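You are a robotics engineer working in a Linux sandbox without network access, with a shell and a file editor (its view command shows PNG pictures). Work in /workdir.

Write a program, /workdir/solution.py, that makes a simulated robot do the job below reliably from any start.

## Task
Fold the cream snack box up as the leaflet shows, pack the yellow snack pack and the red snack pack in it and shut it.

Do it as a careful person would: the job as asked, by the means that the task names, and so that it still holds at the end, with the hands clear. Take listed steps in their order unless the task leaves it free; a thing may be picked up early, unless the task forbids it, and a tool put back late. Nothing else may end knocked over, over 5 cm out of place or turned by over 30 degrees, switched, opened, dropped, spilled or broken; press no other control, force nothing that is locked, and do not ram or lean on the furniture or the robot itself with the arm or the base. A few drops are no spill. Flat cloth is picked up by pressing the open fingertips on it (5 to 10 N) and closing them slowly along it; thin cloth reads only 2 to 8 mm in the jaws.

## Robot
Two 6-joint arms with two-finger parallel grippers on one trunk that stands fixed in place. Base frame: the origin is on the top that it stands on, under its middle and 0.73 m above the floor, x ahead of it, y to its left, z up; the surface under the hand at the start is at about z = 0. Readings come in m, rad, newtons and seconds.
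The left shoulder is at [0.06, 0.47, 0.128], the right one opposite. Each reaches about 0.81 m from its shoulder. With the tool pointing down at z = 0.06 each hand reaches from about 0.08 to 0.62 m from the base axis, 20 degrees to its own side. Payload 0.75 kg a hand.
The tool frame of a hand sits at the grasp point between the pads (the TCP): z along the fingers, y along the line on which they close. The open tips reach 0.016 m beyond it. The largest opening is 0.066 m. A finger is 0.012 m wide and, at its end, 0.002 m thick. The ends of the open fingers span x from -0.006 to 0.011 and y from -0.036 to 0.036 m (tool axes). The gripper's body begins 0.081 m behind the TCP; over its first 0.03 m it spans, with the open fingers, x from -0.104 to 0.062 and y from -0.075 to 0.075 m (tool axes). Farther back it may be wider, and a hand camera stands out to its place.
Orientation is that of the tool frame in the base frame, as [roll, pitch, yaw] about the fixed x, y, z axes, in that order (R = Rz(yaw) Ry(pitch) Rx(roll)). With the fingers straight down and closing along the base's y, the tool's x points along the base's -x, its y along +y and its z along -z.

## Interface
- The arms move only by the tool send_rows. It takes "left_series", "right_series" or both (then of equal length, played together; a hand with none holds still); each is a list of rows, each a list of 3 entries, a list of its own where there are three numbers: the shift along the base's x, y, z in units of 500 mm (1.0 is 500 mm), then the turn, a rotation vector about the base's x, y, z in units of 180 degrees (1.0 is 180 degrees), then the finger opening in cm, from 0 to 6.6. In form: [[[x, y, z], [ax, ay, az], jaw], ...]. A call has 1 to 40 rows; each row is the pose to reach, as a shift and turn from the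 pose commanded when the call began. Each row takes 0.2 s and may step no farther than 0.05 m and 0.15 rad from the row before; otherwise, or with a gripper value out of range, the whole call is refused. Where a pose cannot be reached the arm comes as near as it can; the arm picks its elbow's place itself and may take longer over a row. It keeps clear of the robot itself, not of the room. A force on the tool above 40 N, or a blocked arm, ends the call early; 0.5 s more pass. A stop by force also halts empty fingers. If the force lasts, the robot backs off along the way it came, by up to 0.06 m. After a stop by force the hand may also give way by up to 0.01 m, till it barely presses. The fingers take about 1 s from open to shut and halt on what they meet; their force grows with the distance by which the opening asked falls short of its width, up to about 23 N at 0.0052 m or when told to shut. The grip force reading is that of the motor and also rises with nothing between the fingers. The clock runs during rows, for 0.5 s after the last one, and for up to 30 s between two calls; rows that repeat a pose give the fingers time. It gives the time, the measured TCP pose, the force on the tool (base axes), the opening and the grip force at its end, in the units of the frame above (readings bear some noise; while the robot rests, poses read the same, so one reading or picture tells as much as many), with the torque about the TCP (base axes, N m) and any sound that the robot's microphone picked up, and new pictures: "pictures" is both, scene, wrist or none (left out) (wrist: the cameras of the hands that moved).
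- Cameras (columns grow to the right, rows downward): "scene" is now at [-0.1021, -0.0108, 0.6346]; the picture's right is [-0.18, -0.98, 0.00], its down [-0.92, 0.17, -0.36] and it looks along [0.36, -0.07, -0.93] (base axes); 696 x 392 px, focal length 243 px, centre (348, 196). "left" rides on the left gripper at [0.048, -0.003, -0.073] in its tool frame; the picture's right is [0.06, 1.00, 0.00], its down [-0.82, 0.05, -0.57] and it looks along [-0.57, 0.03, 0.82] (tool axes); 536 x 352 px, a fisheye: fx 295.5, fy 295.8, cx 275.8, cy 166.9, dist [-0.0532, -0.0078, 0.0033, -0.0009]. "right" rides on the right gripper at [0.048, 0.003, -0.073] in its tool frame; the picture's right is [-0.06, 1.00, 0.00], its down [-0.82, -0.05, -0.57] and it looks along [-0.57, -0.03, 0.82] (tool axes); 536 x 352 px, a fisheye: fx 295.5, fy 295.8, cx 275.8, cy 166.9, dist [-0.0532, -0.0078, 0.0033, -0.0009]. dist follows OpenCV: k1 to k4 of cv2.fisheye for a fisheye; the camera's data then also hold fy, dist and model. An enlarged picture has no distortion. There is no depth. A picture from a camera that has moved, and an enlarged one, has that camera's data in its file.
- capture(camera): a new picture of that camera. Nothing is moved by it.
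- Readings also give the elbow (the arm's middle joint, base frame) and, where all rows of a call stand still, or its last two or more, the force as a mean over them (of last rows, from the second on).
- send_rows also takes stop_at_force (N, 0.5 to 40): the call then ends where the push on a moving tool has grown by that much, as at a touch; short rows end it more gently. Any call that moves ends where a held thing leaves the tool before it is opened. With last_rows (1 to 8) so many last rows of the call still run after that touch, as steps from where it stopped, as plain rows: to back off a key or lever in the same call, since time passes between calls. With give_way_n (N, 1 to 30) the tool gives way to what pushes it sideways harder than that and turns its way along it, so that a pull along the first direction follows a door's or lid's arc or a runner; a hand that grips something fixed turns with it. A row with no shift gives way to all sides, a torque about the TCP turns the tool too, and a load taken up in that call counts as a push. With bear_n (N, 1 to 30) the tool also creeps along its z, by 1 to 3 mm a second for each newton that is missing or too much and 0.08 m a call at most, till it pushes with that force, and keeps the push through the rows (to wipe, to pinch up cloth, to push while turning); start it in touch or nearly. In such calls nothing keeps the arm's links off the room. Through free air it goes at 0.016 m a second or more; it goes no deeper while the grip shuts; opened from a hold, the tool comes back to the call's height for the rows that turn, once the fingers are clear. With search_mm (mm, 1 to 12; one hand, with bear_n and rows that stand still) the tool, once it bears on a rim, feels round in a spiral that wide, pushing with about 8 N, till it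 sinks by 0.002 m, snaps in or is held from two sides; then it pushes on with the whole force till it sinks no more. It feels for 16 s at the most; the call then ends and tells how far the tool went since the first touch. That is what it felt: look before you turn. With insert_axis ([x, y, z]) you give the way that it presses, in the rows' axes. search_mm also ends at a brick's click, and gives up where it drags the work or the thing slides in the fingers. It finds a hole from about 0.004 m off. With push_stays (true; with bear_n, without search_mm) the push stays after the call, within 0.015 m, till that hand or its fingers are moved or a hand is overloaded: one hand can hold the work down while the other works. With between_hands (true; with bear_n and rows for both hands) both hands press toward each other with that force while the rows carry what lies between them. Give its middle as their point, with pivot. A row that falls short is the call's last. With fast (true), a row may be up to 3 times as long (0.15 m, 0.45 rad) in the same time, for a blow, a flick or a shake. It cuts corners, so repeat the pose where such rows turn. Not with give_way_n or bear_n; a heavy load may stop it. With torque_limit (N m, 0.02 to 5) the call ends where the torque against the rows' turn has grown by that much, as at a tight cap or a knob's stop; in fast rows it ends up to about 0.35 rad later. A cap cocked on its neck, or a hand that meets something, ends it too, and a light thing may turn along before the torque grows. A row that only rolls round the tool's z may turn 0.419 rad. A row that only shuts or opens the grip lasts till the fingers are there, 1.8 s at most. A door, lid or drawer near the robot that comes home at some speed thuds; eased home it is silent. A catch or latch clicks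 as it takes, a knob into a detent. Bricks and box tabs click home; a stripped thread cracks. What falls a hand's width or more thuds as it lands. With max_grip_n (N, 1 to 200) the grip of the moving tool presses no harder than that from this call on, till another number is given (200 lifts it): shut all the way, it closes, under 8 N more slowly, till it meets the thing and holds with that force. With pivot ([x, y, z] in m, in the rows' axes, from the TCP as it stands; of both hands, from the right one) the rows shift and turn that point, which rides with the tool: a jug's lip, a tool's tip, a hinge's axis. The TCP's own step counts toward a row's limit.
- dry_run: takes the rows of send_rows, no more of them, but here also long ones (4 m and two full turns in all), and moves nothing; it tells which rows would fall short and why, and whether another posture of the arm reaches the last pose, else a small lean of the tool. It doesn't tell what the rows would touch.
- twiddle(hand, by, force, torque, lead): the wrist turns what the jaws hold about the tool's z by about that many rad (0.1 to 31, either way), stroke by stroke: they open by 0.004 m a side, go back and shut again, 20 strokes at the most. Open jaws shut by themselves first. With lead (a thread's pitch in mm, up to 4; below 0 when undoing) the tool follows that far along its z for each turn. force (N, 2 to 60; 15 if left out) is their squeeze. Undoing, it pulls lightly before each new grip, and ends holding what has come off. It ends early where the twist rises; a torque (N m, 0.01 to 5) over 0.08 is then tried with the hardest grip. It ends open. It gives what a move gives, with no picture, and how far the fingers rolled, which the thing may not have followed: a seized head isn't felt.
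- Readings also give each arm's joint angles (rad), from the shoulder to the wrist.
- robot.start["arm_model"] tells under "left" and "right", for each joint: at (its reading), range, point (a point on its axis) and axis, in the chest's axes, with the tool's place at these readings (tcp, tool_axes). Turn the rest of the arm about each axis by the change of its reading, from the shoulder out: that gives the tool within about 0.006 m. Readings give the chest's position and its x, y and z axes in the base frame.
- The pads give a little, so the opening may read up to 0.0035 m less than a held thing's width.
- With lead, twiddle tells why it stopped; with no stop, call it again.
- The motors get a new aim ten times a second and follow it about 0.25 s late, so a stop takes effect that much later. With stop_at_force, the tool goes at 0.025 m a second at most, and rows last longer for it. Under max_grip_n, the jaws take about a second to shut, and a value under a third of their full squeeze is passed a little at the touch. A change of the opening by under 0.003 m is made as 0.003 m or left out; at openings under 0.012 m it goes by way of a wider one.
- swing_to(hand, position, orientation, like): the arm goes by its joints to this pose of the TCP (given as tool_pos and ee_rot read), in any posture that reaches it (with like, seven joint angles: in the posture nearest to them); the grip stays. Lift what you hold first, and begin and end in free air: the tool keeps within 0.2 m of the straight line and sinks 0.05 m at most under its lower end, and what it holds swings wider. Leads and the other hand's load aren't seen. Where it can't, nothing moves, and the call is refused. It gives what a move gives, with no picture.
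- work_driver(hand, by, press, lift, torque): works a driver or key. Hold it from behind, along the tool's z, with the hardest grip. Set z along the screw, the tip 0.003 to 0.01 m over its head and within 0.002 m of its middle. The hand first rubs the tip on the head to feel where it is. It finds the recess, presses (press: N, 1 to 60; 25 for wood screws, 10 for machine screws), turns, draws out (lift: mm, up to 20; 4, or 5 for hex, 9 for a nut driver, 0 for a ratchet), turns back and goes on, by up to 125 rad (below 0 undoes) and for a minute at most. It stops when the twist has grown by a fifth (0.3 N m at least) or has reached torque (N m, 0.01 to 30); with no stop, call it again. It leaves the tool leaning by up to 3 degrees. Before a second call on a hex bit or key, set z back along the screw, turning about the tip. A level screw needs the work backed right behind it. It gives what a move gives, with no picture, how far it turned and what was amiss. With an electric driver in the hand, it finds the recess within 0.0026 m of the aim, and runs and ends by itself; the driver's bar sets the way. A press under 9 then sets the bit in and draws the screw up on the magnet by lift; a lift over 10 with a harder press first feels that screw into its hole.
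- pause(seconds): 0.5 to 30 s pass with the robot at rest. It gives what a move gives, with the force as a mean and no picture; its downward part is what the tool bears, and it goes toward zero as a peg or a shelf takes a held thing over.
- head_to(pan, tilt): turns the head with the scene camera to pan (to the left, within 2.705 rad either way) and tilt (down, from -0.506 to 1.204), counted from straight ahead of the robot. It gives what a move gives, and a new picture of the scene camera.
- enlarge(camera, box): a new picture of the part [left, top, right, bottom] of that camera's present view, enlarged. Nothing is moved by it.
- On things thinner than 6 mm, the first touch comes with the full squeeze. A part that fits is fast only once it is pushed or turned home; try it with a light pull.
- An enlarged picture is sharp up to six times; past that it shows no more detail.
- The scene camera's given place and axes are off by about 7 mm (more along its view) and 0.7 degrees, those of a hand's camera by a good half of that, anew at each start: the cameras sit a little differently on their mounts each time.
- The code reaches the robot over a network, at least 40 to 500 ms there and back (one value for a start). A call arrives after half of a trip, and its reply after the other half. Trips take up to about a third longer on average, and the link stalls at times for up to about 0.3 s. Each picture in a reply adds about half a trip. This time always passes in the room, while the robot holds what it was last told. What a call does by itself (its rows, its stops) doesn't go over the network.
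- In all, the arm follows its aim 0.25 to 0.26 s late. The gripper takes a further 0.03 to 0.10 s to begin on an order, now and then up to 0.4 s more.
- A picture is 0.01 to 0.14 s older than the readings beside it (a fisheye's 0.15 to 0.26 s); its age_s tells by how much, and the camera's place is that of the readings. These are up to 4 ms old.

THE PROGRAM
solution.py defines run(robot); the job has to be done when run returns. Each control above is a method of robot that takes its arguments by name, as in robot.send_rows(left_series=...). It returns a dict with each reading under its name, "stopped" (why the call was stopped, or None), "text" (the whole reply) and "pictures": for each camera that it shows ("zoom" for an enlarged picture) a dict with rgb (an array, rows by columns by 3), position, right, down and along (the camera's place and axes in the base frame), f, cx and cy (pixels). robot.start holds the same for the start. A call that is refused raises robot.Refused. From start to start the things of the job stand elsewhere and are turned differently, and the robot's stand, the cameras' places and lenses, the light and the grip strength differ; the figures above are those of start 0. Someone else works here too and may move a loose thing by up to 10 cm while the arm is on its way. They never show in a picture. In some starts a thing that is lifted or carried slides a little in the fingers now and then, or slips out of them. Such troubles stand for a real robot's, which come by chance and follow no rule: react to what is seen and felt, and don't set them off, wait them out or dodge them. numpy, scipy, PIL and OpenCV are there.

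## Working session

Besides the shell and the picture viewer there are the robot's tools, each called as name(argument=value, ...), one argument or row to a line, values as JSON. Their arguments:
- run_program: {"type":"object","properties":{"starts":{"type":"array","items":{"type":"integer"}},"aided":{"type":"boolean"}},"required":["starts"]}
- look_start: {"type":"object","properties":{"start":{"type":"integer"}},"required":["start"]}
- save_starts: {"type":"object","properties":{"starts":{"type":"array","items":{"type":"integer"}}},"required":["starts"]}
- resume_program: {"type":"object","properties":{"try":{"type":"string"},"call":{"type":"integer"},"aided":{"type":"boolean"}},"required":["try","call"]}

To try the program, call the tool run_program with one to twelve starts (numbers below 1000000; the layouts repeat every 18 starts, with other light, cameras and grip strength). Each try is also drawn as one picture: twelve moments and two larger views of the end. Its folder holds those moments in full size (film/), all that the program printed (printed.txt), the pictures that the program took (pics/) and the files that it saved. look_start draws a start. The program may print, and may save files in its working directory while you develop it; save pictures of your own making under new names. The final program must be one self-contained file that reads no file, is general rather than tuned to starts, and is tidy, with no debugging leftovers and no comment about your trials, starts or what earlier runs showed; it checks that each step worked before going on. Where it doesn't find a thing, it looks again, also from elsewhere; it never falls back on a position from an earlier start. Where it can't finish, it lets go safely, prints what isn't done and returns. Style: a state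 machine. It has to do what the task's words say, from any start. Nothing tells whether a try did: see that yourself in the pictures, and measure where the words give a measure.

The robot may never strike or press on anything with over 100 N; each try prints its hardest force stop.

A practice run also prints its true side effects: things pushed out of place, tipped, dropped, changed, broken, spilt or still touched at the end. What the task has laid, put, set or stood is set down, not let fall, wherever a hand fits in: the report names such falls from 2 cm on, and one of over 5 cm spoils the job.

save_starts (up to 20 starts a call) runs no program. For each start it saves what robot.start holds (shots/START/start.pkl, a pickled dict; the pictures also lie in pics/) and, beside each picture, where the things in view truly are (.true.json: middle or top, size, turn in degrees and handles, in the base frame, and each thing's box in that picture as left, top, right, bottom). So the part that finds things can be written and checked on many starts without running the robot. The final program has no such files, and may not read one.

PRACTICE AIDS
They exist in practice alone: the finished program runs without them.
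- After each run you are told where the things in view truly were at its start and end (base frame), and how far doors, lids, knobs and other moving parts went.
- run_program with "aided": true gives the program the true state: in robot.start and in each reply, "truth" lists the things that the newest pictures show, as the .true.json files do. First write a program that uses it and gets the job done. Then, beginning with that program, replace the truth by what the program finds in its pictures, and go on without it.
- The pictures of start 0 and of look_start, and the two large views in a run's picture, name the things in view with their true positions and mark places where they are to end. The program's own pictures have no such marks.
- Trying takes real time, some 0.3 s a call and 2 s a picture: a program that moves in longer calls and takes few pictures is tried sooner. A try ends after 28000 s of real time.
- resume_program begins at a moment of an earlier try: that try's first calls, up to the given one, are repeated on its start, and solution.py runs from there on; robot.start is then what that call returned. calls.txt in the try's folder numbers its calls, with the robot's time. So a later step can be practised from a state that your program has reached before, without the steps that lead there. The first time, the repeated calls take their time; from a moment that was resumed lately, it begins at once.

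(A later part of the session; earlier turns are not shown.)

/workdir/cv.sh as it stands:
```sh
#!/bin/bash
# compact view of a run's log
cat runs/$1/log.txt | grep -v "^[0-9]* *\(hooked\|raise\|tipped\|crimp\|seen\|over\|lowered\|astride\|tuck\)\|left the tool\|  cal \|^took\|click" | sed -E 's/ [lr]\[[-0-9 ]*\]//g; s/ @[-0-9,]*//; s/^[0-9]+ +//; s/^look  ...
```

run_program(
  starts=[134,110,149,103,112,107],
  aided=true,
)

```text
start 134: the program ran to its end; ended at 1738 s after 755 calls; force stops 0; side effects: none; picture: runs/092_start134/film.png
truly, at the start (base frame, m): cream snack box middle [0.218, 0.135, 0.002], turned 9.0 degrees; yellow snack pack middle [0.112, -0.227, 0.02], turned 19.0 degrees; cream snack box inside top [0.218, 0.136, 0.003], turned 9.0 degrees; red snack pack middle [0.2, -0.194, 0.02], turned 23.0 degrees; cream snack box right front ear middle [0.354, 0.043, 0.002], turned to -0.0 degrees (shut 90.0, open 0.0); cream snack box front wall middle [0.236, 0.024, 0.002], turned to -0.0 degrees (shut 90.0, open 0.0); cream snack box wall top middle [0.241, -0.005, 0.002], turned to -0.0 degrees (shut 90.0, open 0.0); cream snack box inner wall middle [0.246, -0.033, 0.002], turned to -0.0 degrees (shut 90.0, open 0.0); cream snack box right side middle [0.336, 0.154, 0.002], turned to 0.0 degrees (shut 90.0, open 0.0); cream snack box left front ear middle [0.119, 0.004, 0.002], turned to -0.0 degrees (shut 90.0, open 0.0); cream snack box right back ear middle [0.318, 0.264, 0.002], turned to 0.0 degrees (shut 90.0, open 0.0); cream snack box back wall middle [0.2, 0.245, 0.002], turned to -0.0 degrees (shut 90.0, open 0.0); cream snack box left side middle [0.1, 0.115, 0.002], turned to 0.0 degrees (shut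 90.0, open 0.0); small board middle [0.156, -0.211, 0.005], turned 21.0 degrees; cream snack box left back ear middle [0.082, 0.225, 0.002], turned to 0.0 degrees (shut 90.0, open 0.0); cream snack box right lid wing middle [0.289, 0.372, 0.002], turned to 0.0 degrees (shut 90.0, open 0.0)
truly, at the end (base frame, m): cream snack box middle [0.202, 0.118, 0.002], turned 177.0 degrees; yellow snack pack middle [0.164, 0.108, 0.014], turned -4.0 degrees; cream snack box inside top [0.202, 0.116, 0.003], turned 177.0 degrees; red snack pack middle [0.235, 0.102, 0.014], turned -4.0 degrees; cream snack box left front ear middle [0.27, 0.198, 0.027], turned to 89.6 degrees (shut 90.0, open 0.0); cream snack box wall top middle [0.206, 0.201, 0.052], turned to 94.6 degrees (shut 90.0, open 0.0); cream snack box front wall middle [0.206, 0.204, 0.027], turned to 89.5 degrees (shut 90.0, open 0.0); cream snack box inner wall middle [0.206, 0.197, 0.027], turned to 84.6 degrees (shut 90.0, open 0.0); cream snack box lid flap middle [0.205, 0.193, 0.03], turned to 86.7 degrees (shut 90.0, open 0.0)
truly, parts that move: cream snack box right front ear turns from 90 (shut) to 0 (open) degrees: -0 at the start, -56.5 to 156.8 on the way, 89.6 at the end; cream snack box front wall turns from 90 (shut) to 0 (open) degrees: -0 at the start, -0.1 to 90.8 on the way, 89.5 at the end; cream snack box wall top turns from 90 (shut) to 0 (open) degrees: -0 at the start, -0 to 97.6 on the way, 94.6 at the end; cream snack box inner wall turns from 90 (shut) to 0 (open) degrees: -0 at the start, -0 to 110.7 on the way, 84.6 at the end; cream snack box right side turns from 90 (shut) to 0 (open) degrees: 0 at the start, 0 to 153.9 on the way, 90.6 at the end; cream snack box left front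 ear turns from 90 (shut) to 0 (open) degrees: -0 at the start, -37.8 to 168 on the way, 89.6 at the end; cream snack box right back ear turns from 90 (shut) to 0 (open) degrees: 0 at the start, -56.4 to 162.2 on the way, 89.5 at the end; cream snack box back wall turns from 90 (shut) to 0 (open) degrees: -0 at the start, -2 to 90.5 on the way, 87.6 at the end
While packing the snack packs: stopped in row 6 (right hand): the held thing left the tool; the commanded pose is now the measured one
The box is folded, packed and shut.

start 110: the program ran to its end; ended at 1735 s after 821 calls; force stops 0; side effects: none; picture: runs/092_start110/film.png
truly, at the start (base frame, m): cream snack box middle [0.084, -0.192, 0.002], turned 161.0 degrees; yellow snack pack middle [0.235, 0.097, 0.02], turned 79.0 degrees; cream snack box inside top [0.084, -0.194, 0.003], turned 161.0 degrees; red snack pack middle [0.25, 0.19, 0.02], turned 83.0 degrees; box leaflet middle [0.442, -0.215, 0.133], turned -98.0 degrees; small board middle [0.243, 0.143, 0.005], turned 81.0 degrees; cream snack box left front ear middle [0.234, -0.125, 0.002], turned to -0.0 degrees (shut 90.0, open 0.0); cream snack box inner wall middle [0.14, -0.032, 0.002], turned to -0.0 degrees (shut 90.0, open 0.0); cream snack box wall top middle [0.131, -0.059, 0.002], turned to -0.0 degrees (shut 90.0, open 0.0); cream snack box front wall middle [0.121, -0.086, 0.002], turned to -0.0 degrees (shut 90.0, open 0.0); cream snack box left back ear middle [0.161, -0.337, 0.002], turned to 0.0 degrees (shut 90.0, open 0.0); cream snack box left side middle [0.198, -0.231, 0.002], turned to 0.0 degrees (shut 90.0, open 0.0); cream snack box left lid wing middle [0.115, -0.438, 0.002],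 turned to 0.0 degrees (shut 90.0, open 0.0); cream snack box right front ear middle [0.008, -0.047, 0.002], turned to -0.0 degrees (shut 90.0, open 0.0); cream snack box back wall middle [0.048, -0.298, 0.002], turned to -0.0 degrees (shut 90.0, open 0.0); cream snack box right side middle [-0.029, -0.153, 0.002], turned to 0.0 degrees (shut 90.0, open 0.0)
truly, at the end (base frame, m): cream snack box middle [0.138, -0.158, 0.002], turned -46.0 degrees; cream snack box inside top [0.14, -0.157, 0.003], turned -46.0 degrees; red snack pack middle [0.169, -0.178, 0.014], turned 134.0 degrees; box leaflet middle [0.445, -0.215, 0.133], turned -97.0 degrees; cream snack box right side middle [0.204, -0.226, 0.027], turned to 89.8 degrees (shut 90.0, open 0.0); cream snack box right lid wing middle [0.203, -0.219, 0.032], turned to 93.7 degrees (shut 90.0, open 0.0)
truly, parts that move: cream snack box left front ear turns from 90 (shut) to 0 (open) degrees: -0 at the start, -37.8 to 151.5 on the way, 89.6 at the end; cream snack box inner wall turns from 90 (shut) to 0 (open) degrees: -0 at the start, -0 to 110.5 on the way, 84.4 at the end; cream snack box wall top turns from 90 (shut) to 0 (open) degrees: -0 at the start, -0 to 97.7 on the way, 94.8 at the end; cream snack box front wall turns from 90 (shut) to 0 (open) degrees: -0 at the start, -0.1 to 90.7 on the way, 89.5 at the end; cream snack box left back ear turns from 90 (shut) to 0 (open) degrees: 0 at the start, -37.8 to 147.8 on the way, 89.5 at the end; cream snack box left side turns from 90 (shut) to 0 (open) degrees: 0 at the start, 0 to 149.1 on the way, 91.1 at the end; cream snack box left lid wing turns from 90 (shut) to 0 (open) degrees: 0 at the start, 0 to 159 on the way, 92.9 at the end; cream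 snack box right front ear turns from 90 (shut) to 0 (open) degrees: -0 at the start, -35.9 to 167.2 on the way, 89.6 at the end
While raising the back wall: a pose was out of reach
The box is folded, packed and shut.

start 149: the program ran to its end; ended at 1788 s after 764 calls; force stops 2, the hardest at 54 N; side effects: none; picture: runs/092_start149/film.png
truly, at the start (base frame, m): cream snack box middle [0.124, 0.232, 0.002], turned -20.0 degrees; yellow snack pack middle [0.207, -0.164, 0.02], turned -150.0 degrees; cream snack box inside top [0.124, 0.234, 0.003], turned -20.0 degrees; red snack pack middle [0.128, -0.214, 0.02], turned -146.0 degrees; cream snack box right lid wing middle [0.303, 0.404, 0.002], turned to 0.0 degrees (shut 90.0, open 0.0); cream snack box right back ear middle [0.274, 0.297, 0.002], turned to 0.0 degrees (shut 90.0, open 0.0); cream snack box lid middle [0.199, 0.438, 0.002], turned to 0.0 degrees (shut 90.0, open 0.0); cream snack box lid flap middle [0.234, 0.535, 0.002], turned to 0.0 degrees (shut 90.0, open 0.0); cream snack box back wall middle [0.162, 0.338, 0.002], turned to -0.0 degrees (shut 90.0, open 0.0); cream snack box right side middle [0.236, 0.192, 0.002], turned to 0.0 degrees (shut 90.0, open 0.0); cream snack box left back ear middle [0.05, 0.378, 0.002], turned to 0.0 degrees (shut 90.0, open 0.0); small board middle [0.168, -0.189, 0.005], turned -148.0 degrees; cream snack box right front ear middle [0.198, 0.086, 0.002], turned to -0.0 degrees (shut 90.0, open 0.0)
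truly, at the end (base frame, m): cream snack box middle [0.135, 0.162, 0.002], turned -133.0 degrees; yellow snack pack middle [0.123, 0.127, 0.014], turned 47.0 degrees; cream snack box inside top [0.136, 0.161, 0.003], turned -133.0 degrees; red snack pack middle [0.172, 0.176, 0.014], turned 47.0 degrees; cream snack box left side middle [0.2, 0.231, 0.027], turned to 89.8 degrees (shut 90.0, open 0.0); cream snack box left lid wing middle [0.199, 0.224, 0.032], turned to 92.9 degrees (shut 90.0, open 0.0); cream snack box left front ear middle [0.119, 0.267, 0.027], turned to 89.6 degrees (shut 90.0, open 0.0)
truly, parts that move: cream snack box right lid wing turns from 90 (shut) to 0 (open) degrees: 0 at the start, 0 to 159.6 on the way, 91.2 at the end; cream snack box right back ear turns from 90 (shut) to 0 (open) degrees: 0 at the start, -27.9 to 157.1 on the way, 89.5 at the end; cream snack box lid turns from 90 (shut) to 0 (open) degrees: 0 at the start, -1.2 to 92.7 on the way, 92.7 at the end; cream snack box lid flap turns from 90 (shut) to 0 (open) degrees: 0 at the start, 0 to 117.5 on the way, 87 at the end; cream snack box back wall turns from 90 (shut) to 0 (open) degrees: -0 at the start, -2.3 to 90.5 on the way, 87.6 at the end; cream snack box right side turns from 90 (shut) to 0 (open) degrees: 0 at the start, 0 to 146.9 on the way, 90.4 at the end; cream snack box left back ear turns from 90 (shut) to 0 (open) degrees: 0 at the start, -44.4 to 143.7 on the way, 89.4 at the end; cream snack box right front ear turns from 90 (shut) to 0 (open) degrees: -0 at the start, -27.9 to 161.6 on the way, 89.6 at the end
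While raising the sides: stopped in row 11 (right hand): the force on the tool passed its limit at 42 N (the readings are from after the stop); the commanded pose is now the measured one
The box is folded, packed and shut.

start 103: the program ran to its end; ended at 1878 s after 836 calls; force stops 0; side effects: none; picture: runs/092_start103/film.png
truly, at the start (base frame, m): cream snack box middle [0.095, -0.253, 0.002], turned -168.0 degrees; yellow snack pack middle [0.159, 0.133, 0.02], turned 54.0 degrees; cream snack box inside top [0.095, -0.255, 0.003], turned -168.0 degrees; red snack pack middle [0.211, 0.211, 0.02], turned 58.0 degrees; box leaflet middle [0.381, -0.262, 0.133], turned -90.0 degrees; cream snack box left lid wing middle [0.247, -0.449, 0.002], turned to 0.0 degrees (shut 90.0, open 0.0); cream snack box left back ear middle [0.234, -0.338, 0.002], turned to 0.0 degrees (shut 90.0, open 0.0); cream snack box lid middle [0.139, -0.468, 0.002], turned to 0.0 degrees (shut 90.0, open 0.0); cream snack box lid flap middle [0.16, -0.568, 0.002], turned to 0.0 degrees (shut 90.0, open 0.0); cream snack box back wall middle [0.117, -0.363, 0.002], turned to -0.0 degrees (shut 90.0, open 0.0); cream snack box left side middle [0.212, -0.229, 0.002], turned to 0.0 degrees (shut 90.0, open 0.0); cream snack box right back ear middle [0.0, -0.387, 0.002], turned to 0.0 degrees (shut 90.0, open 0.0); cream snack box left front ear middle [0.189, -0.119, 0.002], turned to -0.0 degrees (shut 90.0, open 0.0)
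truly, at the end (base frame, m): cream snack box middle [0.158, -0.112, 0.002], turned 117.0 degrees; yellow snack pack middle [0.136, -0.086, 0.014], turned 120.0 degrees; cream snack box inside top [0.156, -0.113, 0.003], turned 117.0 degrees; red snack pack middle [0.167, -0.149, 0.014], turned -64.0 degrees; box leaflet middle [0.381, -0.262, 0.133], turned -90.0 degrees; cream snack box left side middle [0.2, -0.197, 0.027], turned to 89.4 degrees (shut 90.0, open 0.0); cream snack box left lid wing middle [0.194, -0.194, 0.031], turned to 92.3 degrees (shut 90.0, open 0.0)
truly, parts that move: cream snack box left lid wing turns from 90 (shut) to 0 (open) degrees: 0 at the start, 0 to 159.3 on the way, 92.3 at the end; cream snack box left back ear turns from 90 (shut) to 0 (open) degrees: 0 at the start, -38.4 to 149.7 on the way, 89.4 at the end; cream snack box lid turns from 90 (shut) to 0 (open) degrees: 0 at the start, -1.4 to 93.4 on the way, 93.4 at the end; cream snack box lid flap turns from 90 (shut) to 0 (open) degrees: 0 at the start, 0 to 117.1 on the way, 86.3 at the end; cream snack box back wall turns from 90 (shut) to 0 (open) degrees: -0 at the start, -2.1 to 90.5 on the way, 87.6 at the end; cream snack box left side turns from 90 (shut) to 0 (open) degrees: 0 at the start, 0 to 149.1 on the way, 89.4 at the end; cream snack box right back ear turns from 90 (shut) to 0 (open) degrees: 0 at the start, -43.4 to 151.9 on the way, 89.5 at the end; cream snack box left front ear turns from 90 (shut) to 0 (open) degrees: -0 at the start, -38.5 to 165.6 on the way, 89.6 at the end
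The box is folded, packed and shut.

start 112: the program ran to its end; ended at 1895 s after 796 calls; force stops 0; side effects: none; picture: runs/092_start112/film.png
truly, at the start (base frame, m): cream snack box middle [0.031, -0.185, 0.002], turned 145.0 degrees; yellow snack pack middle [0.014, 0.284, 0.02], turned -63.0 degrees; cream snack box inside top [0.03, -0.187, 0.003], turned 145.0 degrees; red snack pack middle [0.06, 0.202, 0.02], turned -59.0 degrees; box leaflet middle [0.409, -0.081, 0.133], turned -87.0 degrees; cream snack box inner wall middle [0.129, -0.047, 0.002], turned to -0.0 degrees (shut 90.0, open 0.0); cream snack box left front ear middle [0.194, -0.163, 0.002], turned to -0.0 degrees (shut 90.0, open 0.0); cream snack box wall top middle [0.113, -0.07, 0.002], turned to -0.0 degrees (shut 90.0, open 0.0); cream snack box front wall middle [0.096, -0.094, 0.002], turned to -0.0 degrees (shut 90.0, open 0.0); cream snack box left side middle [0.129, -0.255, 0.002], turned to -0.0 degrees (shut 90.0, open 0.0); cream snack box left back ear middle [0.065, -0.346, 0.002], turned to 0.0 degrees (shut 90.0, open 0.0); small board middle [0.037, 0.243, 0.005], turned -61.0 degrees
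truly, at the end (base frame, m): cream snack box middle [0.177, -0.074, 0.002], turned 125.0 degrees; cream snack box inside top [0.175, -0.075, 0.003], turned 125.0 degrees; red snack pack middle [0.147, -0.051, 0.014], turned -55.0 degrees
truly, parts that move: cream snack box inner wall turns from 90 (shut) to 0 (open) degrees: -0 at the start, -0 to 118 on the way, 94.4 at the end; cream snack box left front ear turns from 90 (shut) to 0 (open) degrees: -0 at the start, -40.5 to 152.6 on the way, 89.6 at the end; cream snack box wall top turns from 90 (shut) to 0 (open) degrees: -0 at the start, -0.1 to 97.6 on the way, 84.8 at the end; cream snack box front wall turns from 90 (shut) to 0 (open) degrees: -0 at the start, -0.1 to 90.6 on the way, 89.5 at the end; cream snack box left side turns from 90 (shut) to 0 (open) degrees: -0 at the start, -0 to 149.6 on the way, 89.5 at the end; cream snack box left back ear turns from 90 (shut) to 0 (open) degrees: 0 at the start, -40.4 to 146.3 on the way, 89.4 at the end; cream snack box right side turns from 90 (shut) to 0 (open) degrees: 0 at the start, 0 to 152.2 on the way, 91.3 at the end; cream snack box back wall turns from 90 (shut) to 0 (open) degrees: -0 at the start, -2.1 to 90.5 on the way, 87.6 at the end
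The box is folded, packed and shut.

start 107: the program ran to its end; ended at 1751 s after 776 calls; force stops 0; side effects: none; picture: runs/092_start107/film.png
truly, at the start (base frame, m): cream snack box middle [0.115, -0.244, 0.002], turned 145.0 degrees; yellow snack pack middle [0.202, 0.132, 0.02], turned -35.0 degrees; cream snack box inside top [0.114, -0.245, 0.003], turned 145.0 degrees; red snack pack middle [0.281, 0.081, 0.02], turned -31.0 degrees; box leaflet middle [0.489, -0.222, 0.133], turned -90.0 degrees; cream snack box left side middle [0.213, -0.313, 0.002], turned to 0.0 degrees (shut 90.0, open 0.0); cream snack box left front ear middle [0.277, -0.221, 0.002], turned to -0.0 degrees (shut 90.0, open 0.0); cream snack box left back ear middle [0.148, -0.404, 0.002], turned to 0.0 degrees (shut 90.0, open 0.0); cream snack box front wall middle [0.18, -0.152, 0.002], turned to -0.0 degrees (shut 90.0, open 0.0); cream snack box wall top middle [0.196, -0.128, 0.002], turned to -0.0 degrees (shut 90.0, open 0.0); cream snack box inner wall middle [0.213, -0.105, 0.002], turned to -0.0 degrees (shut 90.0, open 0.0); cream snack box back wall middle [0.05, -0.335, 0.002], turned to -0.0 degrees (shut 90.0, open 0.0); small board middle [0.242, 0.107, 0.005], turned -33.0 degrees
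truly, at the end (base frame, m): cream snack box middle [0.166, -0.203, 0.002], turned 157.0 degrees; yellow snack pack middle [0.202, 0.135, 0.02], turned -34.0 degrees; cream snack box inside top [0.165, -0.204, 0.003], turned 157.0 degrees; red snack pack middle [0.281, 0.085, 0.02], turned -30.0 degrees; box leaflet middle [0.489, -0.222, 0.133], turned -90.0 degrees; cream snack box left back ear middle [0.219, -0.345, 0.027], turned to -22.3 degrees (shut 90.0, open 0.0); cream snack box left lid wing middle [0.178, -0.451, 0.002], turned to 0.1 degrees (shut 90.0, open 0.0); cream snack box left side middle [0.252, -0.24, 0.027], turned to 88.7 degrees (shut 90.0, open 0.0); cream snack box back wall middle [0.121, -0.306, 0.002], turned to -0.0 degrees (shut 90.0, open 0.0); cream snack box left front ear middle [0.306, -0.144, 0.027], turned to -22.3 degrees (shut 90.0, open 0.0); cream snack box lid middle [0.079, -0.404, 0.002], turned to 0.0 degrees (shut 90.0, open 0.0)
truly, parts that move: cream snack box left side turns from 90 (shut) to 0 (open) degrees: 0 at the start, 0 to 150.4 on the way, 88.7 at the end; cream snack box left front ear turns from 90 (shut) to 0 (open) degrees: -0 at the start, -43.7 to -0 on the way, -22.3 at the end; cream snack box left back ear turns from 90 (shut) to 0 (open) degrees: 0 at the start, -43.6 to 0.1 on the way, -22.3 at the end; cream snack box front wall turns from 90 (shut) to 0 (open) degrees: -0 at the start, -0 to 0.3 on the way, 0.2 at the end; cream snack box wall top turns from 90 (shut) to 0 (open) degrees: -0 at the start, -0.1 to -0 on the way, -0.1 at the end; cream snack box inner wall turns from 90 (shut) to 0 (open) degrees: -0 at the start, -0 to 0.1 on the way, -0 at the end; cream snack box back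 wall turns from 90 (shut) to 0 (open) degrees: -0 at the start, -0.3 to 0.3 on the way, -0 at the end; cream snack box right front ear turns from 90 (shut) to 0 (open) degrees: -0 at the start, -0 to 0.3 on the way, 0.2 at the end
Stopped, as it went wrong too often. Not done: raising the sides; folding the ears in; rolling the front wall in; raising the back wall; folding the wings in; folding the flap in; packing the snack packs; shutting the lid; seeing that the lid stays shut
```

```bash
cd /workdir && ./cv.sh 092_start107 | cut -c1-220 | head -150
```

```text
survey l496,-224e7 b247,105e5 r286,80e5 y207,131e5 edges [];;Drag for Raise rightSl to 169,-199,153 4.5;;Raise leftSl 0.1;LS7;Raise LS 0.1;LS90 LF-23 LB-23;Raise rightSl 0.4;;Raise rightSl 0.3;;Raise RS 0.2;;Raise rightS
```

```bash
cd /workdir && cat src/g_fold.py && cat src/k_job.py
```

```text
# ---------------------------------------------------------------- folding the tray

HOOK, WIDE = .05, .064
COUNTER = .4  # the part of a push that the holding hand pushes back


def rests_at(peak):
    """The angle to which a crease springs back."""
    return .63 * (peak - 14)


def walls(box):
    return [name for name in ('left side', 'right side') if box.angles[name] > 75] + ['front wall'] * bool(latched(box))


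class Raise(Step):
    """Carry the free edge of a row of panels up and over through the key angles, with one finger of the open hand.

    The finger pushes across the last panel with a force that `pushes` gives by the whole bend, and at first
    `edgewise` too, so that friction takes a low edge along. With `jam` it goes on where ears are in the way.
    """

    def __init__(self, world, names, keys, expected, pushes, edgewise, leans, hold=3, short=0., jam=0, step=5):
        super().__init__(world)
        self.names, self.expected, self.boxes = names, expected, self.through(names, keys, step)
        self.pushes, self.edgewise, self.hold, self.short, self.jam = pushes, edgewise, hold, short, jam
        last, (x, y) = names[-1], PANELS[names[-1]][2]
        self.outward, boxes = self.box.R @ [x, y, 0], spread_over(self.boxes, 4)
        forces = [self.force(box) for box in boxes[:-1]] + [boxes[-1][last].inner * max(jam, *pushes[1])]
        tools = astride(self.outward, leans, leans[0], weight=3 if self.box.bend(names) < 3 else .2)  # a tilted finger slips off flat card
        strokes = [(along, [Key(box[last].at(along, box[last].high[1] - .01) + self.outward * (gap - HOOK / 2), box, force=force)
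                            for box, gap, force in zip(boxes, (.02, .008, .004, 0), forces)], *tools)
                   for along in ((0,) if names == FRONT else (-.04, 0, .04))]
        spots = (np.array([15, -15, -45]) * x, (-45, 0, 45)) if x else ((-35, 0, 35), np.array([30, -10, -50]) * y)
        self.roles = self.held(Role(strokes, HOOK, family(names[0])), *spots, (0, -10 * y), push=self.outward * edgewise * COUNTER)

    def force(self, box):
        panel, bend = box[self.names[-1]], box.bend(self.names)
        return (panel.inner * np.interp(bend, *self.pushes) * np.interp(bend - self.box.bend(self.names), (0, 20), (.25, 1))
                - panel.out * np.interp(bend, (25, 45, 100), (self.edgewise, min(self.edgewise, 11), 0)))

    def play(self, lead, hold):
        pusher, outward, edge, last = lead.arm, self.outward, self.box[self.names[-1]], self.boxes[-1]
        tip, rise = finger(lead.R, HOOK, outward), np.zeros(3)
        first = np.clip(edge.at(0, edge.high[1] - self.short, -CARD / 2)[2], 0, 16 * MM)

        def way(box, load=1.):
            depth = np.interp(box.bend(self.names), (45, 75), (first, 16 * MM))
            return Way(behind_edge(box[self.names[-1]], lead.label, tip, outward, depth, self.short) + rise, force=self.force(box) * load)

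        def push(ways):
            self.rig.move({pusher: ways, hold.arm: [Way(force=-Z * HOLD_FORCE - way.force * [COUNTER, COUNTER, 0]) for way in ways]}, step=None)

        low = first < 14 * MM
        start = way(self.box).p + outward * (10 if low else 18) * MM
        self.take_up(hold, pusher, Way(start, lead.R, HOOK).raised())
        if low:
            rise = Z * self.press(pusher, start * [1, 1, 0], 6, tip)
        else:
            pusher.go(start)
        push([Way(way(self.box).p + outward * gap, force=self.force(self.box) * part - Z * 4 * low)
              for gap, part in ((5 * MM, .3), (0, .8), (0, 1))])
        self.note('hooked', pusher)
        for part in np.array_split(self.boxes, 2):
            push([way(box) for box in part])
            self.note('raise', pusher)
        if self.jam:
            goal = way(last)
            pusher.go(force=unit(goal.force) * self.jam)
            for _ in range(10):
                if (pusher.pose()[0] - goal.p) @ unit(goal.force) > 2 * MM:
                    break
                self.rig.call('pause', seconds=.5)
            pusher.move([goal])
        self.rig.call('pause', seconds=self.hold)
        self.note('held', pusher)
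        push([way(last.bent({name: last.angles[name] * part for name in self.names}), load) for part, load in np.linspace((1, .6), (.45, 0), 10)])
        self.leave(pusher, hold.arm)


class ByWall(Step):
    """A step in which one hand pinches a standing wall and takes the tray through a row of poses."""

    def pinching(self, boxes, penalty):
        """The role of that hand; `penalty` gives the cost of pinching at a point."""
        box, strokes = self.box, []
        for name, along in itertools.product(walls(box), (0, -.045, .045)):
            label, lean = (name, (along, .032, .0034 * (name == 'front wall'))), 90 - box.angles[name]
            tools, costs = astride(unit(-box[name].inner * [1, 1, 0]), (lean,), lean)
            strokes.append((label, self.keys(label, boxes), tools, costs + penalty(box[name].at(*label[1]), along)))
        touched = walls(box) + (['left front ear', 'right front ear'] + FRONT) * bool(latched(box))
        return Role(strokes, .02, touched)

    def keys(self, label, boxes):
        name, grip = label
        return [Key(box[name].at(*grip), box, box.move('floor')[0] @ self.box.R.T) for box in boxes]

    def ways(self, lead, boxes):
        return [Way(key.p, key.turn @ lead.R) for key in self.keys(lead.label, boxes)]

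    def over(self, lead):
        grip, = self.ways(lead, [self.box])
        return Way(grip.p, grip.R, .03)

    def pinch(self, lead):
        arm, grip = lead.arm, self.over(lead)
        arm.go(grip.p + Z * .025)
        arm.settle()
        arm.move([grip])
        arm.go(width=0.)
        if not .5 * MM < arm.opening() < 16 * MM:
            raise Retry('the wall is not between the fingers')


class Tip(ByWall):
    """Start the fold of a wall that lies flat: hold it down and tip the tray up against it."""

    def __init__(self, world, name, angle):
        super().__init__(world)
        self.name, self.angle, self.expected = name, angle, {name: rests_at(angle - 4)}
        wall, y = self.box[name], 127 * PANELS[name][2][1]
        lead = self.pinching([self.box.tipped(name, t) for t in (0, 4, angle / 3, angle * 2 / 3, angle)] + [self.box.bent(self.expected)],
                             lambda p, _: (.07 / ((wall.origin - p) @ wall.out)) ** 4 / 2)
        self.roles = self.held(lead, (-25, 0, 25), (y,), (0, y), panels=family(name))

    def play(self, lead, hold):
        arm, rest = lead.arm, self.expected[self.name]

        def tip(start, end):
            angles = np.linspace(start, end, int(abs(end - start) / 3) + 2)[1:]
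            arm.move(self.ways(lead, [self.box.tipped(self.name, t) for t in angles]), step=None, carrying=True)

        self.take_up(hold, arm, self.over(lead).raised())
        self.pinch(lead)
        tip(0, self.angle)
        self.rig.call('pause', seconds=2)
        self.note('tipped', arm)
        tip(self.angle, rest)
        self.lift_off(hold.arm)
        tip(rest, 0)
        arm.go(width=.024)
        self.leave(arm)


class Ear(Step):
    """Carry an ear round its upright crease, pushing low with the pad of a finger so that the side stays as it stands."""

    def __init__(self, world, name, angle):
        super().__init__(world)
        self.name, self.angle, self.expected = name, angle, {name: rests_at(angle)}
        side, end, _ = name.split()
        self.outward, keys = unit(-self.box.bent({name: 0})[name].inner * [1, 1, 0]), []
        for t, gap in zip(np.linspace(self.box.angles[name], angle, 4), (.018, .008, .014, .02)):
            box, facing = self.box.bent({name: t}), self.facing(t)
            keys.append(Key(box[name].at(0, .042, -gap) * [1, 1, 0] + Z * .016 - facing @ self.outward * WIDE / 2, box, facing, box[name].inner * 4))
        tools, costs = astride(self.outward, (8, 16), 8, (-44, -32, -18, -10, 0, 10, 18, 32, 44))
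        skids = crowding(.5 - tools[..., 2] @ self.box.bent({name: 0})[name].out, .35) * 2  # fingers that point at the ear's end slip off it
        self.roles = self.held(Role([(None, keys, tools, costs + skids)], WIDE, [name, f'{side} side']),
                               np.array([20, -15, -50]) * SIDES[side], np.array([-40, 5, 50]) * (1 if end == 'front' else -1), weight=.05)

    def facing(self, angle):
        """The turn with which the hand follows the ear, as long as a push on its upper edge would wedge it fast."""
        return turn(Z, np.sign(self.box[self.name].along[2]) * np.clip(angle, -10, 55))

    def play(self, lead, hold):
        pusher, name, now = lead.arm, self.name, self.box.angles[self.name]

        def way(angle, force):
            panel, R = self.box.bent({name: angle})[name], self.facing(angle) @ lead.R
            tip, slant = finger(R, WIDE, self.facing(angle) @ self.outward), R[:, 2] @ panel.out / -R[2, 2]
            p = behind_face(panel, -np.sign(panel.along[2]) * 13 * MM, np.clip(.042 + .014 * slant, .03, .05), tip)
            return Way(p + Z * max(0, 11 * MM + sole(tip) - p[2]), R, WIDE, panel.inner * force)

        start = way(now, 0)
        start.p = start.p - self.box[name].inner * 12 * MM
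        self.take_up(hold, pusher, start.raised())
        pusher.move([start])
        pusher.move([way(t, np.interp(t, (now, now + 20, self.angle + 1), (0, 1.5, 4.5))) for t in np.linspace(now, self.angle, 24)], step=None)
        self.rig.call('pause', seconds=5)
        self.note('held', pusher)
        pusher.move([way(t, 0) for t in np.linspace(self.angle, 60, 10)], step=None)
        self.leave(pusher, hold.arm)


class Roll(Step):
    """Push the inner wall over with one finger, catch the front wall with the other, and pinch till the tabs click."""

    expected, sprung_back = LATCHED, dict(zip(FRONT, (52, 55, 45)))

    def __init__(self, world):
        super().__init__(world)
        self.outward, now = -self.box.R @ Y, [0, self.box.angles['wall top'], self.box.angles['inner wall']]
        self.boxes = self.through(FRONT, np.maximum([(91, 20, 18), (90, 75, 20), (90, 90, 30), (90, 90, 62)], now), 8)
        self.leans = [turn(self.box.R @ X, np.interp(box.bend(FRONT), (185, 212, 240), (18, 0, -17))) for box in self.boxes]
        keys = [Key(box['inner wall'].at(0, .032, -.004) + lean @ self.outward * half, box, lean)
                for box, lean, half in zip(spread_over(self.boxes, 4), spread_over(self.leans, 4), (.042, .028, .022, .016))]
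        keys.append(Key(self.box.at(0, -83, 14), self.box.bent(self.expected), turn(self.box.R @ X, -10)))
        self.roles = self.held(Role([(None, keys, *astride(self.outward))], .04, FRONT + ['left front ear', 'right front ear', 'floor']),
                               (-40, 0, 40), (20, 55), (0, 40))

    def play(self, lead, hold):
        pusher, upright, outward, ways = lead.arm, lead.R, self.outward, []
        for box, lean in zip(self.boxes, self.leans):
            R, inner, bend, width = lean @ upright, box['inner wall'], box.bend(FRONT), .056
            reach = np.interp(bend, (190, 240), (.035, .041))
            for _ in range(3 if bend > 170 else 0):
                p = behind_face(inner, 0, reach, finger(R, width, -outward))
                width -= short_of(box['front wall'], p, finger(R, width, outward))
            width = min(.056, width + np.interp(bend, (170, 200), (.016, 0)))
            force = inner.inner * np.interp(bend, (90, 140, 185, 205), (1, 6, 7, 0)) - Z * np.interp(bend, (185, 205, 245), (0, 8, 11))
            ways.append(Way(behind_face(inner, 0, reach, finger(R, width, -outward)), R, width, force))
        start = ways[0].p + outward * 12 * MM
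        self.take_up(hold, pusher, Way(start, ways[0].R, .056).raised())
        pusher.go(start)
        pusher.move(ways, step=None)
        self.world.box = self.box.bent(self.sprung_back)
        self.note('roll', pusher)
        pusher.settle()
        clicks, pusher.bias = self.rig.clicks, np.zeros(6)
        pusher.go(pusher.pose()[0], force=-Z * 3)
        self.note('eased', pusher)
        pusher.go(width=0.)
        self.rig.call('pause', seconds=1)
        self.note('pinch', pusher)
        for lean in 10, 15:
            if self.rig.clicks == clicks:
                pusher.go(pusher.pose()[0] + outward * 2 * MM, upright, force=-Z * 3)
                pusher.go(pusher.pose()[0], force=-Z * 12)
                pusher.go(pusher.pose()[0], turn(self.box.R @ X, -lean) @ upright, force=-Z * 10)
                self.note('rocked', pusher)
        pusher.go(force=np.zeros(3), width=.03)
        self.leave(pusher, hold.arm)


# ---------------------------------------------------------------- which steps are due
# Each function gives, by name, the steps that the box as it stands calls for; `tries` counts those that were made.

def lies_flat(world, tries, wall):
    """Whether the fold of a wall has yet to be started; if that fails twice, it is raised all the same."""
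    return world.box.bend(family(wall)[:2]) < 7 and tries[Tip, wall] < tries[Raise, wall] + 2


def sides_due(world, tries):
    """A side that lies flat is first lifted a little, so that a finger gets under its edge."""
    steps = {}
    for name in 'left side', 'right side':
        if world.box.angles[name] < 4.5 and tries[Raise, f'{name} a little'] <= 2 * tries[Raise, name] + 1:
            steps[f'{name} a little'] = Raise(world, [name], [(30,)], {name: 10}, ((0, 30), (0, 15)), 26, (8, 14), hold=.5, step=3.5)
        elif world.box.angles[name] < 82 - 2 * min(tries[Raise, name], 4):
            expected = {name: 88} | dict.fromkeys(family(name)[1:], -20)
            steps[name] = Raise(world, [name], [(149,)], expected, ((135, 148), (8, 10)), 11, (8, 16), hold=10, jam=20)
    return steps


def ears_due(world, tries):
    """The ears, back ones first; then the sides once more, which have given way a little."""
    angles = world.box.angles
    for end in 'back', 'front':
        steps = {name: Ear(world, name, min(157 + 5 * tries[Ear, name], 165))
                 for name in (f'left {end} ear', f'right {end} ear') if angles[name] < 86 - 3 * tries[Ear, name]}
        if steps:
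            return steps
    return {f'{name} again': Raise(world, [name], [(94 + 5 * n,)], {name: 88}, ((0,), (4,)), 11, (6, 16, -4), hold=.5)
            for name in ('left side', 'right side') for n in [tries[Raise, f'{name} again']] if angles[name] < 86 - 2 * n}


def front_due(world, tries):
    name = 'front wall'
    if latched(world.box):
        return {}
    if lies_flat(world, tries, name):
        return {name: Tip(world, name, min(38 + 8 * tries[Tip, name], 60))}
    if world.box.angles[name] < 30:
        return {name: Raise(world, FRONT, [(30, 8, 8), (60, 10, 12), (92, 12, 14)], dict(zip(FRONT, (49, 3, 6))), ((0, 100), (4, 4.5)),
                            7 + 3 * min(tries[Raise, name], 3), (16, 8, 26), short=2 * MM)}
    return {name: Roll(world)}


def back_due(world, tries):
    name = 'back wall'
    if world.box.angles[name] > 33 and world.box.bend(LID[:2]) > 52:
        return {}
    if lies_flat(world, tries, name):
        return {name: Tip(world, name, min(42 + 8 * tries[Tip, name], 60))}
    flap = world.box.angles['lid flap']
    n = 3 if flap < 25 else 2  # a folded flap is pushed at its crease
    return {name: Raise(world, LID[:n], [(92, 8, 0)[:n], (92, 45, 1)[:n]], dict(zip(LID, (42, 21, flap * (n < 3)))), ((0, 100), (1.5, 2)),
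                        4 + min(tries[Raise, name], 3), (26, 16), short=2 * MM, step=3)}


def wings_due(world, tries):
    return {name: Twist(world, name, 125) if world.box.angles[name] < 52 else Crimp(world, name, max(.018 - .006 * tries[Crimp, name], .007))
            for name in ('left lid wing', 'right lid wing') if world.box.angles[name] < 87}


def flap_due(world, tries):
    name = 'lid flap'
    return {name: Twist(world, name, min(128 + 6 * tries[Twist, name], 140))} if world.box.angles[name] < 55 else {}


def packs_due(world, _):
    for colour, other in itertools.permutations(COLOURS):
        if not world.well_laid(colour):
            return {colour: Pack(world, colour, (-36 * np.sign(world.across_box(other)),) if other in world.packed() else (-36, 36))}
    return {}


def lid_due(world, tries):
    if not closed(world.box):
        return {'lid': Shut(world)}
    pressed = tries[PressShut, 'lid']
    if pressed and world.box.bend(LID[:2]) > max(179 - 1.5 * pressed, 176):
        return {}
    if pressed > 3:
        raise GiveUp('the lid stays ajar')
    return {'lid': PressShut(world)}


def come_undone(world):
    """The states whose work on the open box has yet to be done, or has been lost."""
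    lid, angles = world.box.bend(LID[:2]), world.box.angles
    lost = {'back': lid < 38, 'wings': min(angles['left lid wing'], angles['right lid wing']) < 76,
            'flap': angles['lid flap'] < 45, 'pack': not all(map(world.well_laid, COLOURS))}
    return [state for state in lost if lost[state] and lid < 110]


# ---------------------------------------------------------------- the state machine

SIGHTS = 10
State = collections.namedtuple('State', 'aim due limit following')
STATES = {
    'survey': State('finding the box and the snack packs', None, 4, 'calibrate'),
    'calibrate': State('finding where the hands truly are', None, 12, 'sides'),
    'sides': State('raising the sides', sides_due, 40, 'ears'),
    'ears': State('folding the ears in', ears_due, 32, 'front'),
    'front': State('rolling the front wall in', front_due, 20, 'back'),
    'back': State('raising the back wall', back_due, 16, 'wings'),
    'wings': State('folding the wings in', wings_due, 24, 'flap'),
    'flap': State('folding the flap in', flap_due, 10, 'pack'),
    'pack': State('packing the snack packs', packs_due, 20, 'shut'),
    'shut': State('shutting the lid', lid_due, 18, 'check'),
    'check': State('seeing that the lid stays shut', None, 6, 'done'),
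}


class Job(Hands):
    """Each pass through a state does the one step that is due, sees what came of it and names the next state."""

    def __init__(self, world):
        super().__init__(world)
        self.state, self.shifts, self.dead_ends, self.last = 'survey', 0, 0, None
        self.visits, self.tries = collections.Counter(), collections.Counter()
        self.sights, self.visited = {arm.side: [] for arm in self.rig.arms}, {arm.side: [] for arm in self.rig.arms}

    def run(self):
        handlers = {'survey': self.survey, 'calibrate': self.calibrate, 'pack': self.mind_packs, 'shut': self.mind_packs, 'check': self.check}
        troubled = False
        while self.state != 'done':
            self.visits[self.state] += 1
            if self.visits[self.state] > STATES[self.state].limit:
                raise GiveUp('it went wrong too often')
            try:
                if troubled:
                    self.recover()
                troubled, self.state = False, handlers.get(self.state, self.work)()
            except (Retry, ValueError) as trouble:  # the latter from a fit that finds no answer
                print(f'While {STATES[self.state].aim}: {trouble}')
                troubled = True

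    def ahead(self):
        """The present state and those that follow it."""
        return list(STATES.values())[list(STATES).index(self.state):]

    def recover(self):
        self.withdraw()
        if self.state != 'survey':
            self.world.look()

    def survey(self):
        self.park()
        self.world.find_blank()
        self.world.find_surroundings()
        return 'calibrate'

    def calibrate(self):
        for arm in self.rig.arms:
            sights, visited = self.sights[arm.side], self.visited[arm.side]
            if len(sights) < SIGHTS:
                fresh = []
                for q in self.world.viewpoints(arm, visited, SIGHTS - len(sights)):
                    visited.append(q)
                    self.travel({arm: (q - arm.offset, OPEN)})
                    sight = self.world.sight(arm)
                    if sight:
                        fresh.append(sight)
                        calibrate(arm, sights + fresh)
                self.park()
                self.world.confirm()
                sights += fresh
                while len(sights) > 3 and (misses := calibrate(arm, sights)).max() > 3:
                    del sights[np.argmax(misses)]
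                return 'calibrate'
        self.world.look()
        return 'sides'

    def work(self):
        """Do the easiest of the steps that are due, or first shift the box to where it is easier."""
        for state in come_undone(self.world):
            if STATES[state] not in self.ahead():
                return state
        steps = STATES[self.state].due(self.world, self.tries)
        if not steps:
            return STATES[self.state].following
        if self.last not in [(type(step), name) for name, step in steps.items()]:
            for arm in self.rig.arms:
                arm.tried.clear()
        plans = {name: (cost + step.movable * site_cost(step, np.eye(3), np.zeros(3)), parts)
                 for name, step in steps.items() for cost, parts in [step.cast(bound=HOPELESS)]}
        name = min(plans, key=lambda name: plans[name][0])
        step, (cost, parts) = steps[name], plans[name]
        shift = self.plan_shift(step, cost) if step.movable and cost >= (EASY, HARD, HARD, HOPELESS)[min(self.shifts, 3)] else None
        self.told(name, step, cost, parts, shift)
        if not shift and cost >= HOPELESS:
            self.dead_ends += 1
            raise (Retry if self.dead_ends < 3 else GiveUp)('the hands cannot get at the box')
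        self.last, self.shifts = (type(step), name), self.shifts + 1 if shift else 0
        step, parts = shift or (step, parts)
        self.world.pending = step.expected
        for part in parts:
            part.arm.tried.append(part.q)
        step.play(*parts)
        self.tries[type(step), name] += 1
        self.world.look()
        return self.state

    def mind_packs(self):
        """Work on, once the packs are found anew; one that the lid hides is taken to lie where it last did."""
        for colour in COLOURS if not closed(self.world.box) else ():
            with contextlib.suppress(Retry):
                self.world.find_pack(colour)
        return self.work()

    def check(self):
        self.rig.call('pause', seconds=10)
        self.world.pending = Shut.expected
        self.world.look()
        return 'shut' if lid_due(self.world, self.tries) else 'done'

    def outlook(self, step, count=6):
        """The steps that would follow this one if all went as expected."""
        world, steps = self.world.imagined(self.world.box.bent(step.expected)), []
        for state in self.ahead()[:-1]:
            while len(steps) < count and (due := state.due(world, self.tries)):
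                steps.append(next(iter(due.values())))
                world = world.imagined(world.box.bent(steps[-1].expected))
                if not steps[-1].expected:
                    break
        return steps

    def plan_shift(self, step, cost):
        """The move that takes the box to the best place for this step, and the hands' parts in it; or None."""
        best = np.inf, None
        for total, goal, bow in shifts_for(step, cost, self.outlook(step))[:40]:
            if total < best[0]:
                move = (Carry if walls(self.world.box) else Drag)(self.world, goal, bow)
                effort, parts = move.cast(bound=min(cost / 2 + .3, HARD, best[0] - total))
                best = (total + effort, (move, parts)) if parts else best
        return best[1]


def run(robot):
    job = Job(World(Rig(robot)))
    try:
        job.run()
        print('The box is folded, packed and shut.')
    except GiveUp as reason:
        try:
            job.withdraw()
        except Retry as trouble:
            print(f'The hands could not be drawn back: {trouble}')
        print(f'Stopped, as {reason}. Not done:', '; '.join(state.aim for state in job.ahead()))
```

```bash
cd /workdir && cat cv.sh; ls runs/092_start107 | head -30; wc runs/092_start107/log.txt; cut -c1-260 runs/092_start107/log.txt | head -70
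```

```text
#!/bin/bash
# compact view of a run's log
cat runs/$1/log.txt | grep -v "^[0-9]* *\(hooked\|raise\|tipped\|crimp\|seen\|over\|lowered\|astride\|tuck\)\|left the tool\|  cal \|^took\|click" | sed -E 's/ [lr]\[[-0-9 ]*\]//g; s/ @[-0-9,]*//; s/^[0-9]+ +//; s/^look //; s/ ?e-?[0-9]+,-?[0-9]+,-?[0-9.]+//; s/T[0-9]+\(80\) I[0-9]+\(99\)//; s/ side a little/Sl/; s/ side again/Sa/; s/Carry for /C>/; s/ 0\.[89][0-9] $//' | cut -c1-110| tr '\n' ';'; echo
calls.txt
film
film.png
log.txt
look0099.pkl
look0116.pkl
look0133.pkl
look0156.pkl
look0174.pkl
look0190.pkl
look0210.pkl
look0226.pkl
look0244.pkl
look0262.pkl
look0274.pkl
look0290.pkl
look0310.pkl
look0328.pkl
look0342.pkl
look0358.pkl
look0376.pkl
look0394.pkl
look0410.pkl
look0422.pkl
look0440.pkl
look0458.pkl
look0474.pkl
look0492.pkl
look0510.pkl
look0526.pkl
  87  768 4390 runs/092_start107/log.txt
11 survey @119,-241,144 e5,3,-0.7 l496,-224e7 b247,105e5 r286,80e5 y207,131e5 edges []
99   look @119,-241,144 e5,3,-0.7 0.99 
  cal l 10 off [ 0.6  0.1  0.2 -2.6  0.9  0.4] shift [13.1  3.5  0.2] cam [ 2.  -2.4 -2.9] miss 0.9 1.2
  cal r 10 off [-1.2  0.1  0.7  1.  -0.7  2.7] shift [1.1 0.8 0.6] cam [0.1 2.3 0.9] miss 1.5 2.1
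99 Drag for Raise right side a little to 169,-199,153 4.5 l[0 0] r[0 0]
116   look @153,-202,147 e4,2,-0.4 0.97 
116 Raise left side a little 0.1 r[1 0] l[-3  5]
133   look LS7 @153,-202,146 e5,3,-0.2 0.98 
133 Raise LS 0.1 r[1 0] l[-2  3]
156   look LS90 LF-23 LB-23 @152,-201,146 e5,2,-0.6 0.97 
156 Raise right side a little 0.4 r[-1  0] l[0 6]
174   look @161,-201,151 e4,2,-0.8 0.98 
174 Raise right side a little 0.3 r[-1  0] l[0 6]
190   look @169,-201,155 e5,3,-0.1 0.98 
190 Raise RS 0.2 r[-1  0] l[1 6]
210   look @170,-201,156 e5,2,-0.6 0.96 
210 Raise right side a little 0.3 r[-1  0] l[1 6]
226   look @178,-201,160 e4,3,-0.3 0.98 
226 Raise right side a little 0.6 r[-2  0] l[1 5]
244   look @186,-200,165 e5,3,-0.9 0.97 
244 Raise RS 0.7 r[-1  0] l[1 5]
262   look @187,-200,165 e4,2,-0.6 0.95 
262 Carry for Raise right side a little to 180,-199,156 1.0 r[0 0]
274   look @179,-199,156 e5,2,-0.5 0.94 
274 Raise right side a little 0.4 r[-1  0] l[1 6]
290   look @187,-198,161 e4,2,-0.5 0.98 
290 Raise right side a little 0.8 r[-2  0] l[1 5]
310   look @195,-197,165 e4,2,-0.3 0.97 
310 Raise RS 0.6 r[-1  0] l[2 5]
328   look @195,-197,165 e5,2,-0.0 0.95 
328 Carry for Raise right side a little to 180,-199,156 0.9 r[0 0]
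342   look @179,-199,156 e5,3,-0.4 0.96 
342 Raise right side a little 0.4 r[-1  0] l[1 6]
358   look @188,-198,161 e4,2,-0.3 0.98 
358 Raise right side a little 0.8 r[-2  0] l[1 5]
376   look @196,-197,165 e4,2,-0.3 0.96 
376 Raise RS 0.5 r[-1  0] l[2 5]
394   look @196,-197,166 e5,2,-0.9 0.93 
394 Raise right side a little 0.9 r[-1  0] l[2 5]
410   look @202,-196,169 e5,2,-0.7 0.97 
410 Carry for Raise right side a little to 180,-209,148 2.6 r[0 0]
422   look @178,-210,148 e5,2,-0.3 0.97 
422 Raise right side a little 0.4 r[-2  0] l[0 6]
440   look @186,-210,152 e4,2,-0.1 0.98 
440 Raise RS 0.2 r[-1  0] l[0 6]
458   look @186,-210,153 e5,2,-0.9 0.98 
458 Raise right side a little 0.4 r[-1  0] l[0 6]
474   look @195,-210,158 e5,2,-1.0 0.98 
474 Raise right side a little 0.7 r[-2  0] l[1 6]
492   look @203,-209,162 e4,2,0.0 0.97 
492 Raise RS 0.2 r[-1  0] l[-2  5]
510   look @203,-209,162 e5,2,-0.6 0.96 
510 Raise right side a little 0.5 r[-1  0] l[1 5]
526   look @210,-207,166 e4,2,-0.3 0.95 
526 Carry for Raise right side a little to 180,-209,146 1.2 r[0 0]
539   look @179,-209,146 e5,2,-0.7 0.95 
539 Raise right side a little 0.4 r[-2  0] l[0 6]
557   look @188,-208,151 e5,2,-0.8 0.97 
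557 Raise RS 0.2 r[-1  0] l[0 6]
575   look @189,-209,151 e5,2,-0.3 0.98 
575 Raise right side a little 0.4 r[-1  0] l[0 6]
593   look @198,-208,156 e4,2,-0.2 0.97 
593 Raise right side a little 0.7 r[-2  0] l[1 6]
611   look @207,-207,161 e5,2,-0.1 0.96 
611 Raise RS 0.2 r[-1  0] l[-2  5]
629   look @208,-208,162 e4,2,-0.7 0.95 
629 Raise right side a little 0.5 r[-1  0] l[1 5]
645   look @215,-206,166 e4,2,-0.7 0.94 
645 Carry for Raise right side a little to 180,-209,145 1.4 r[0 0]
658   look @179,-209,145 e5,2,-0.7 0.96 
```

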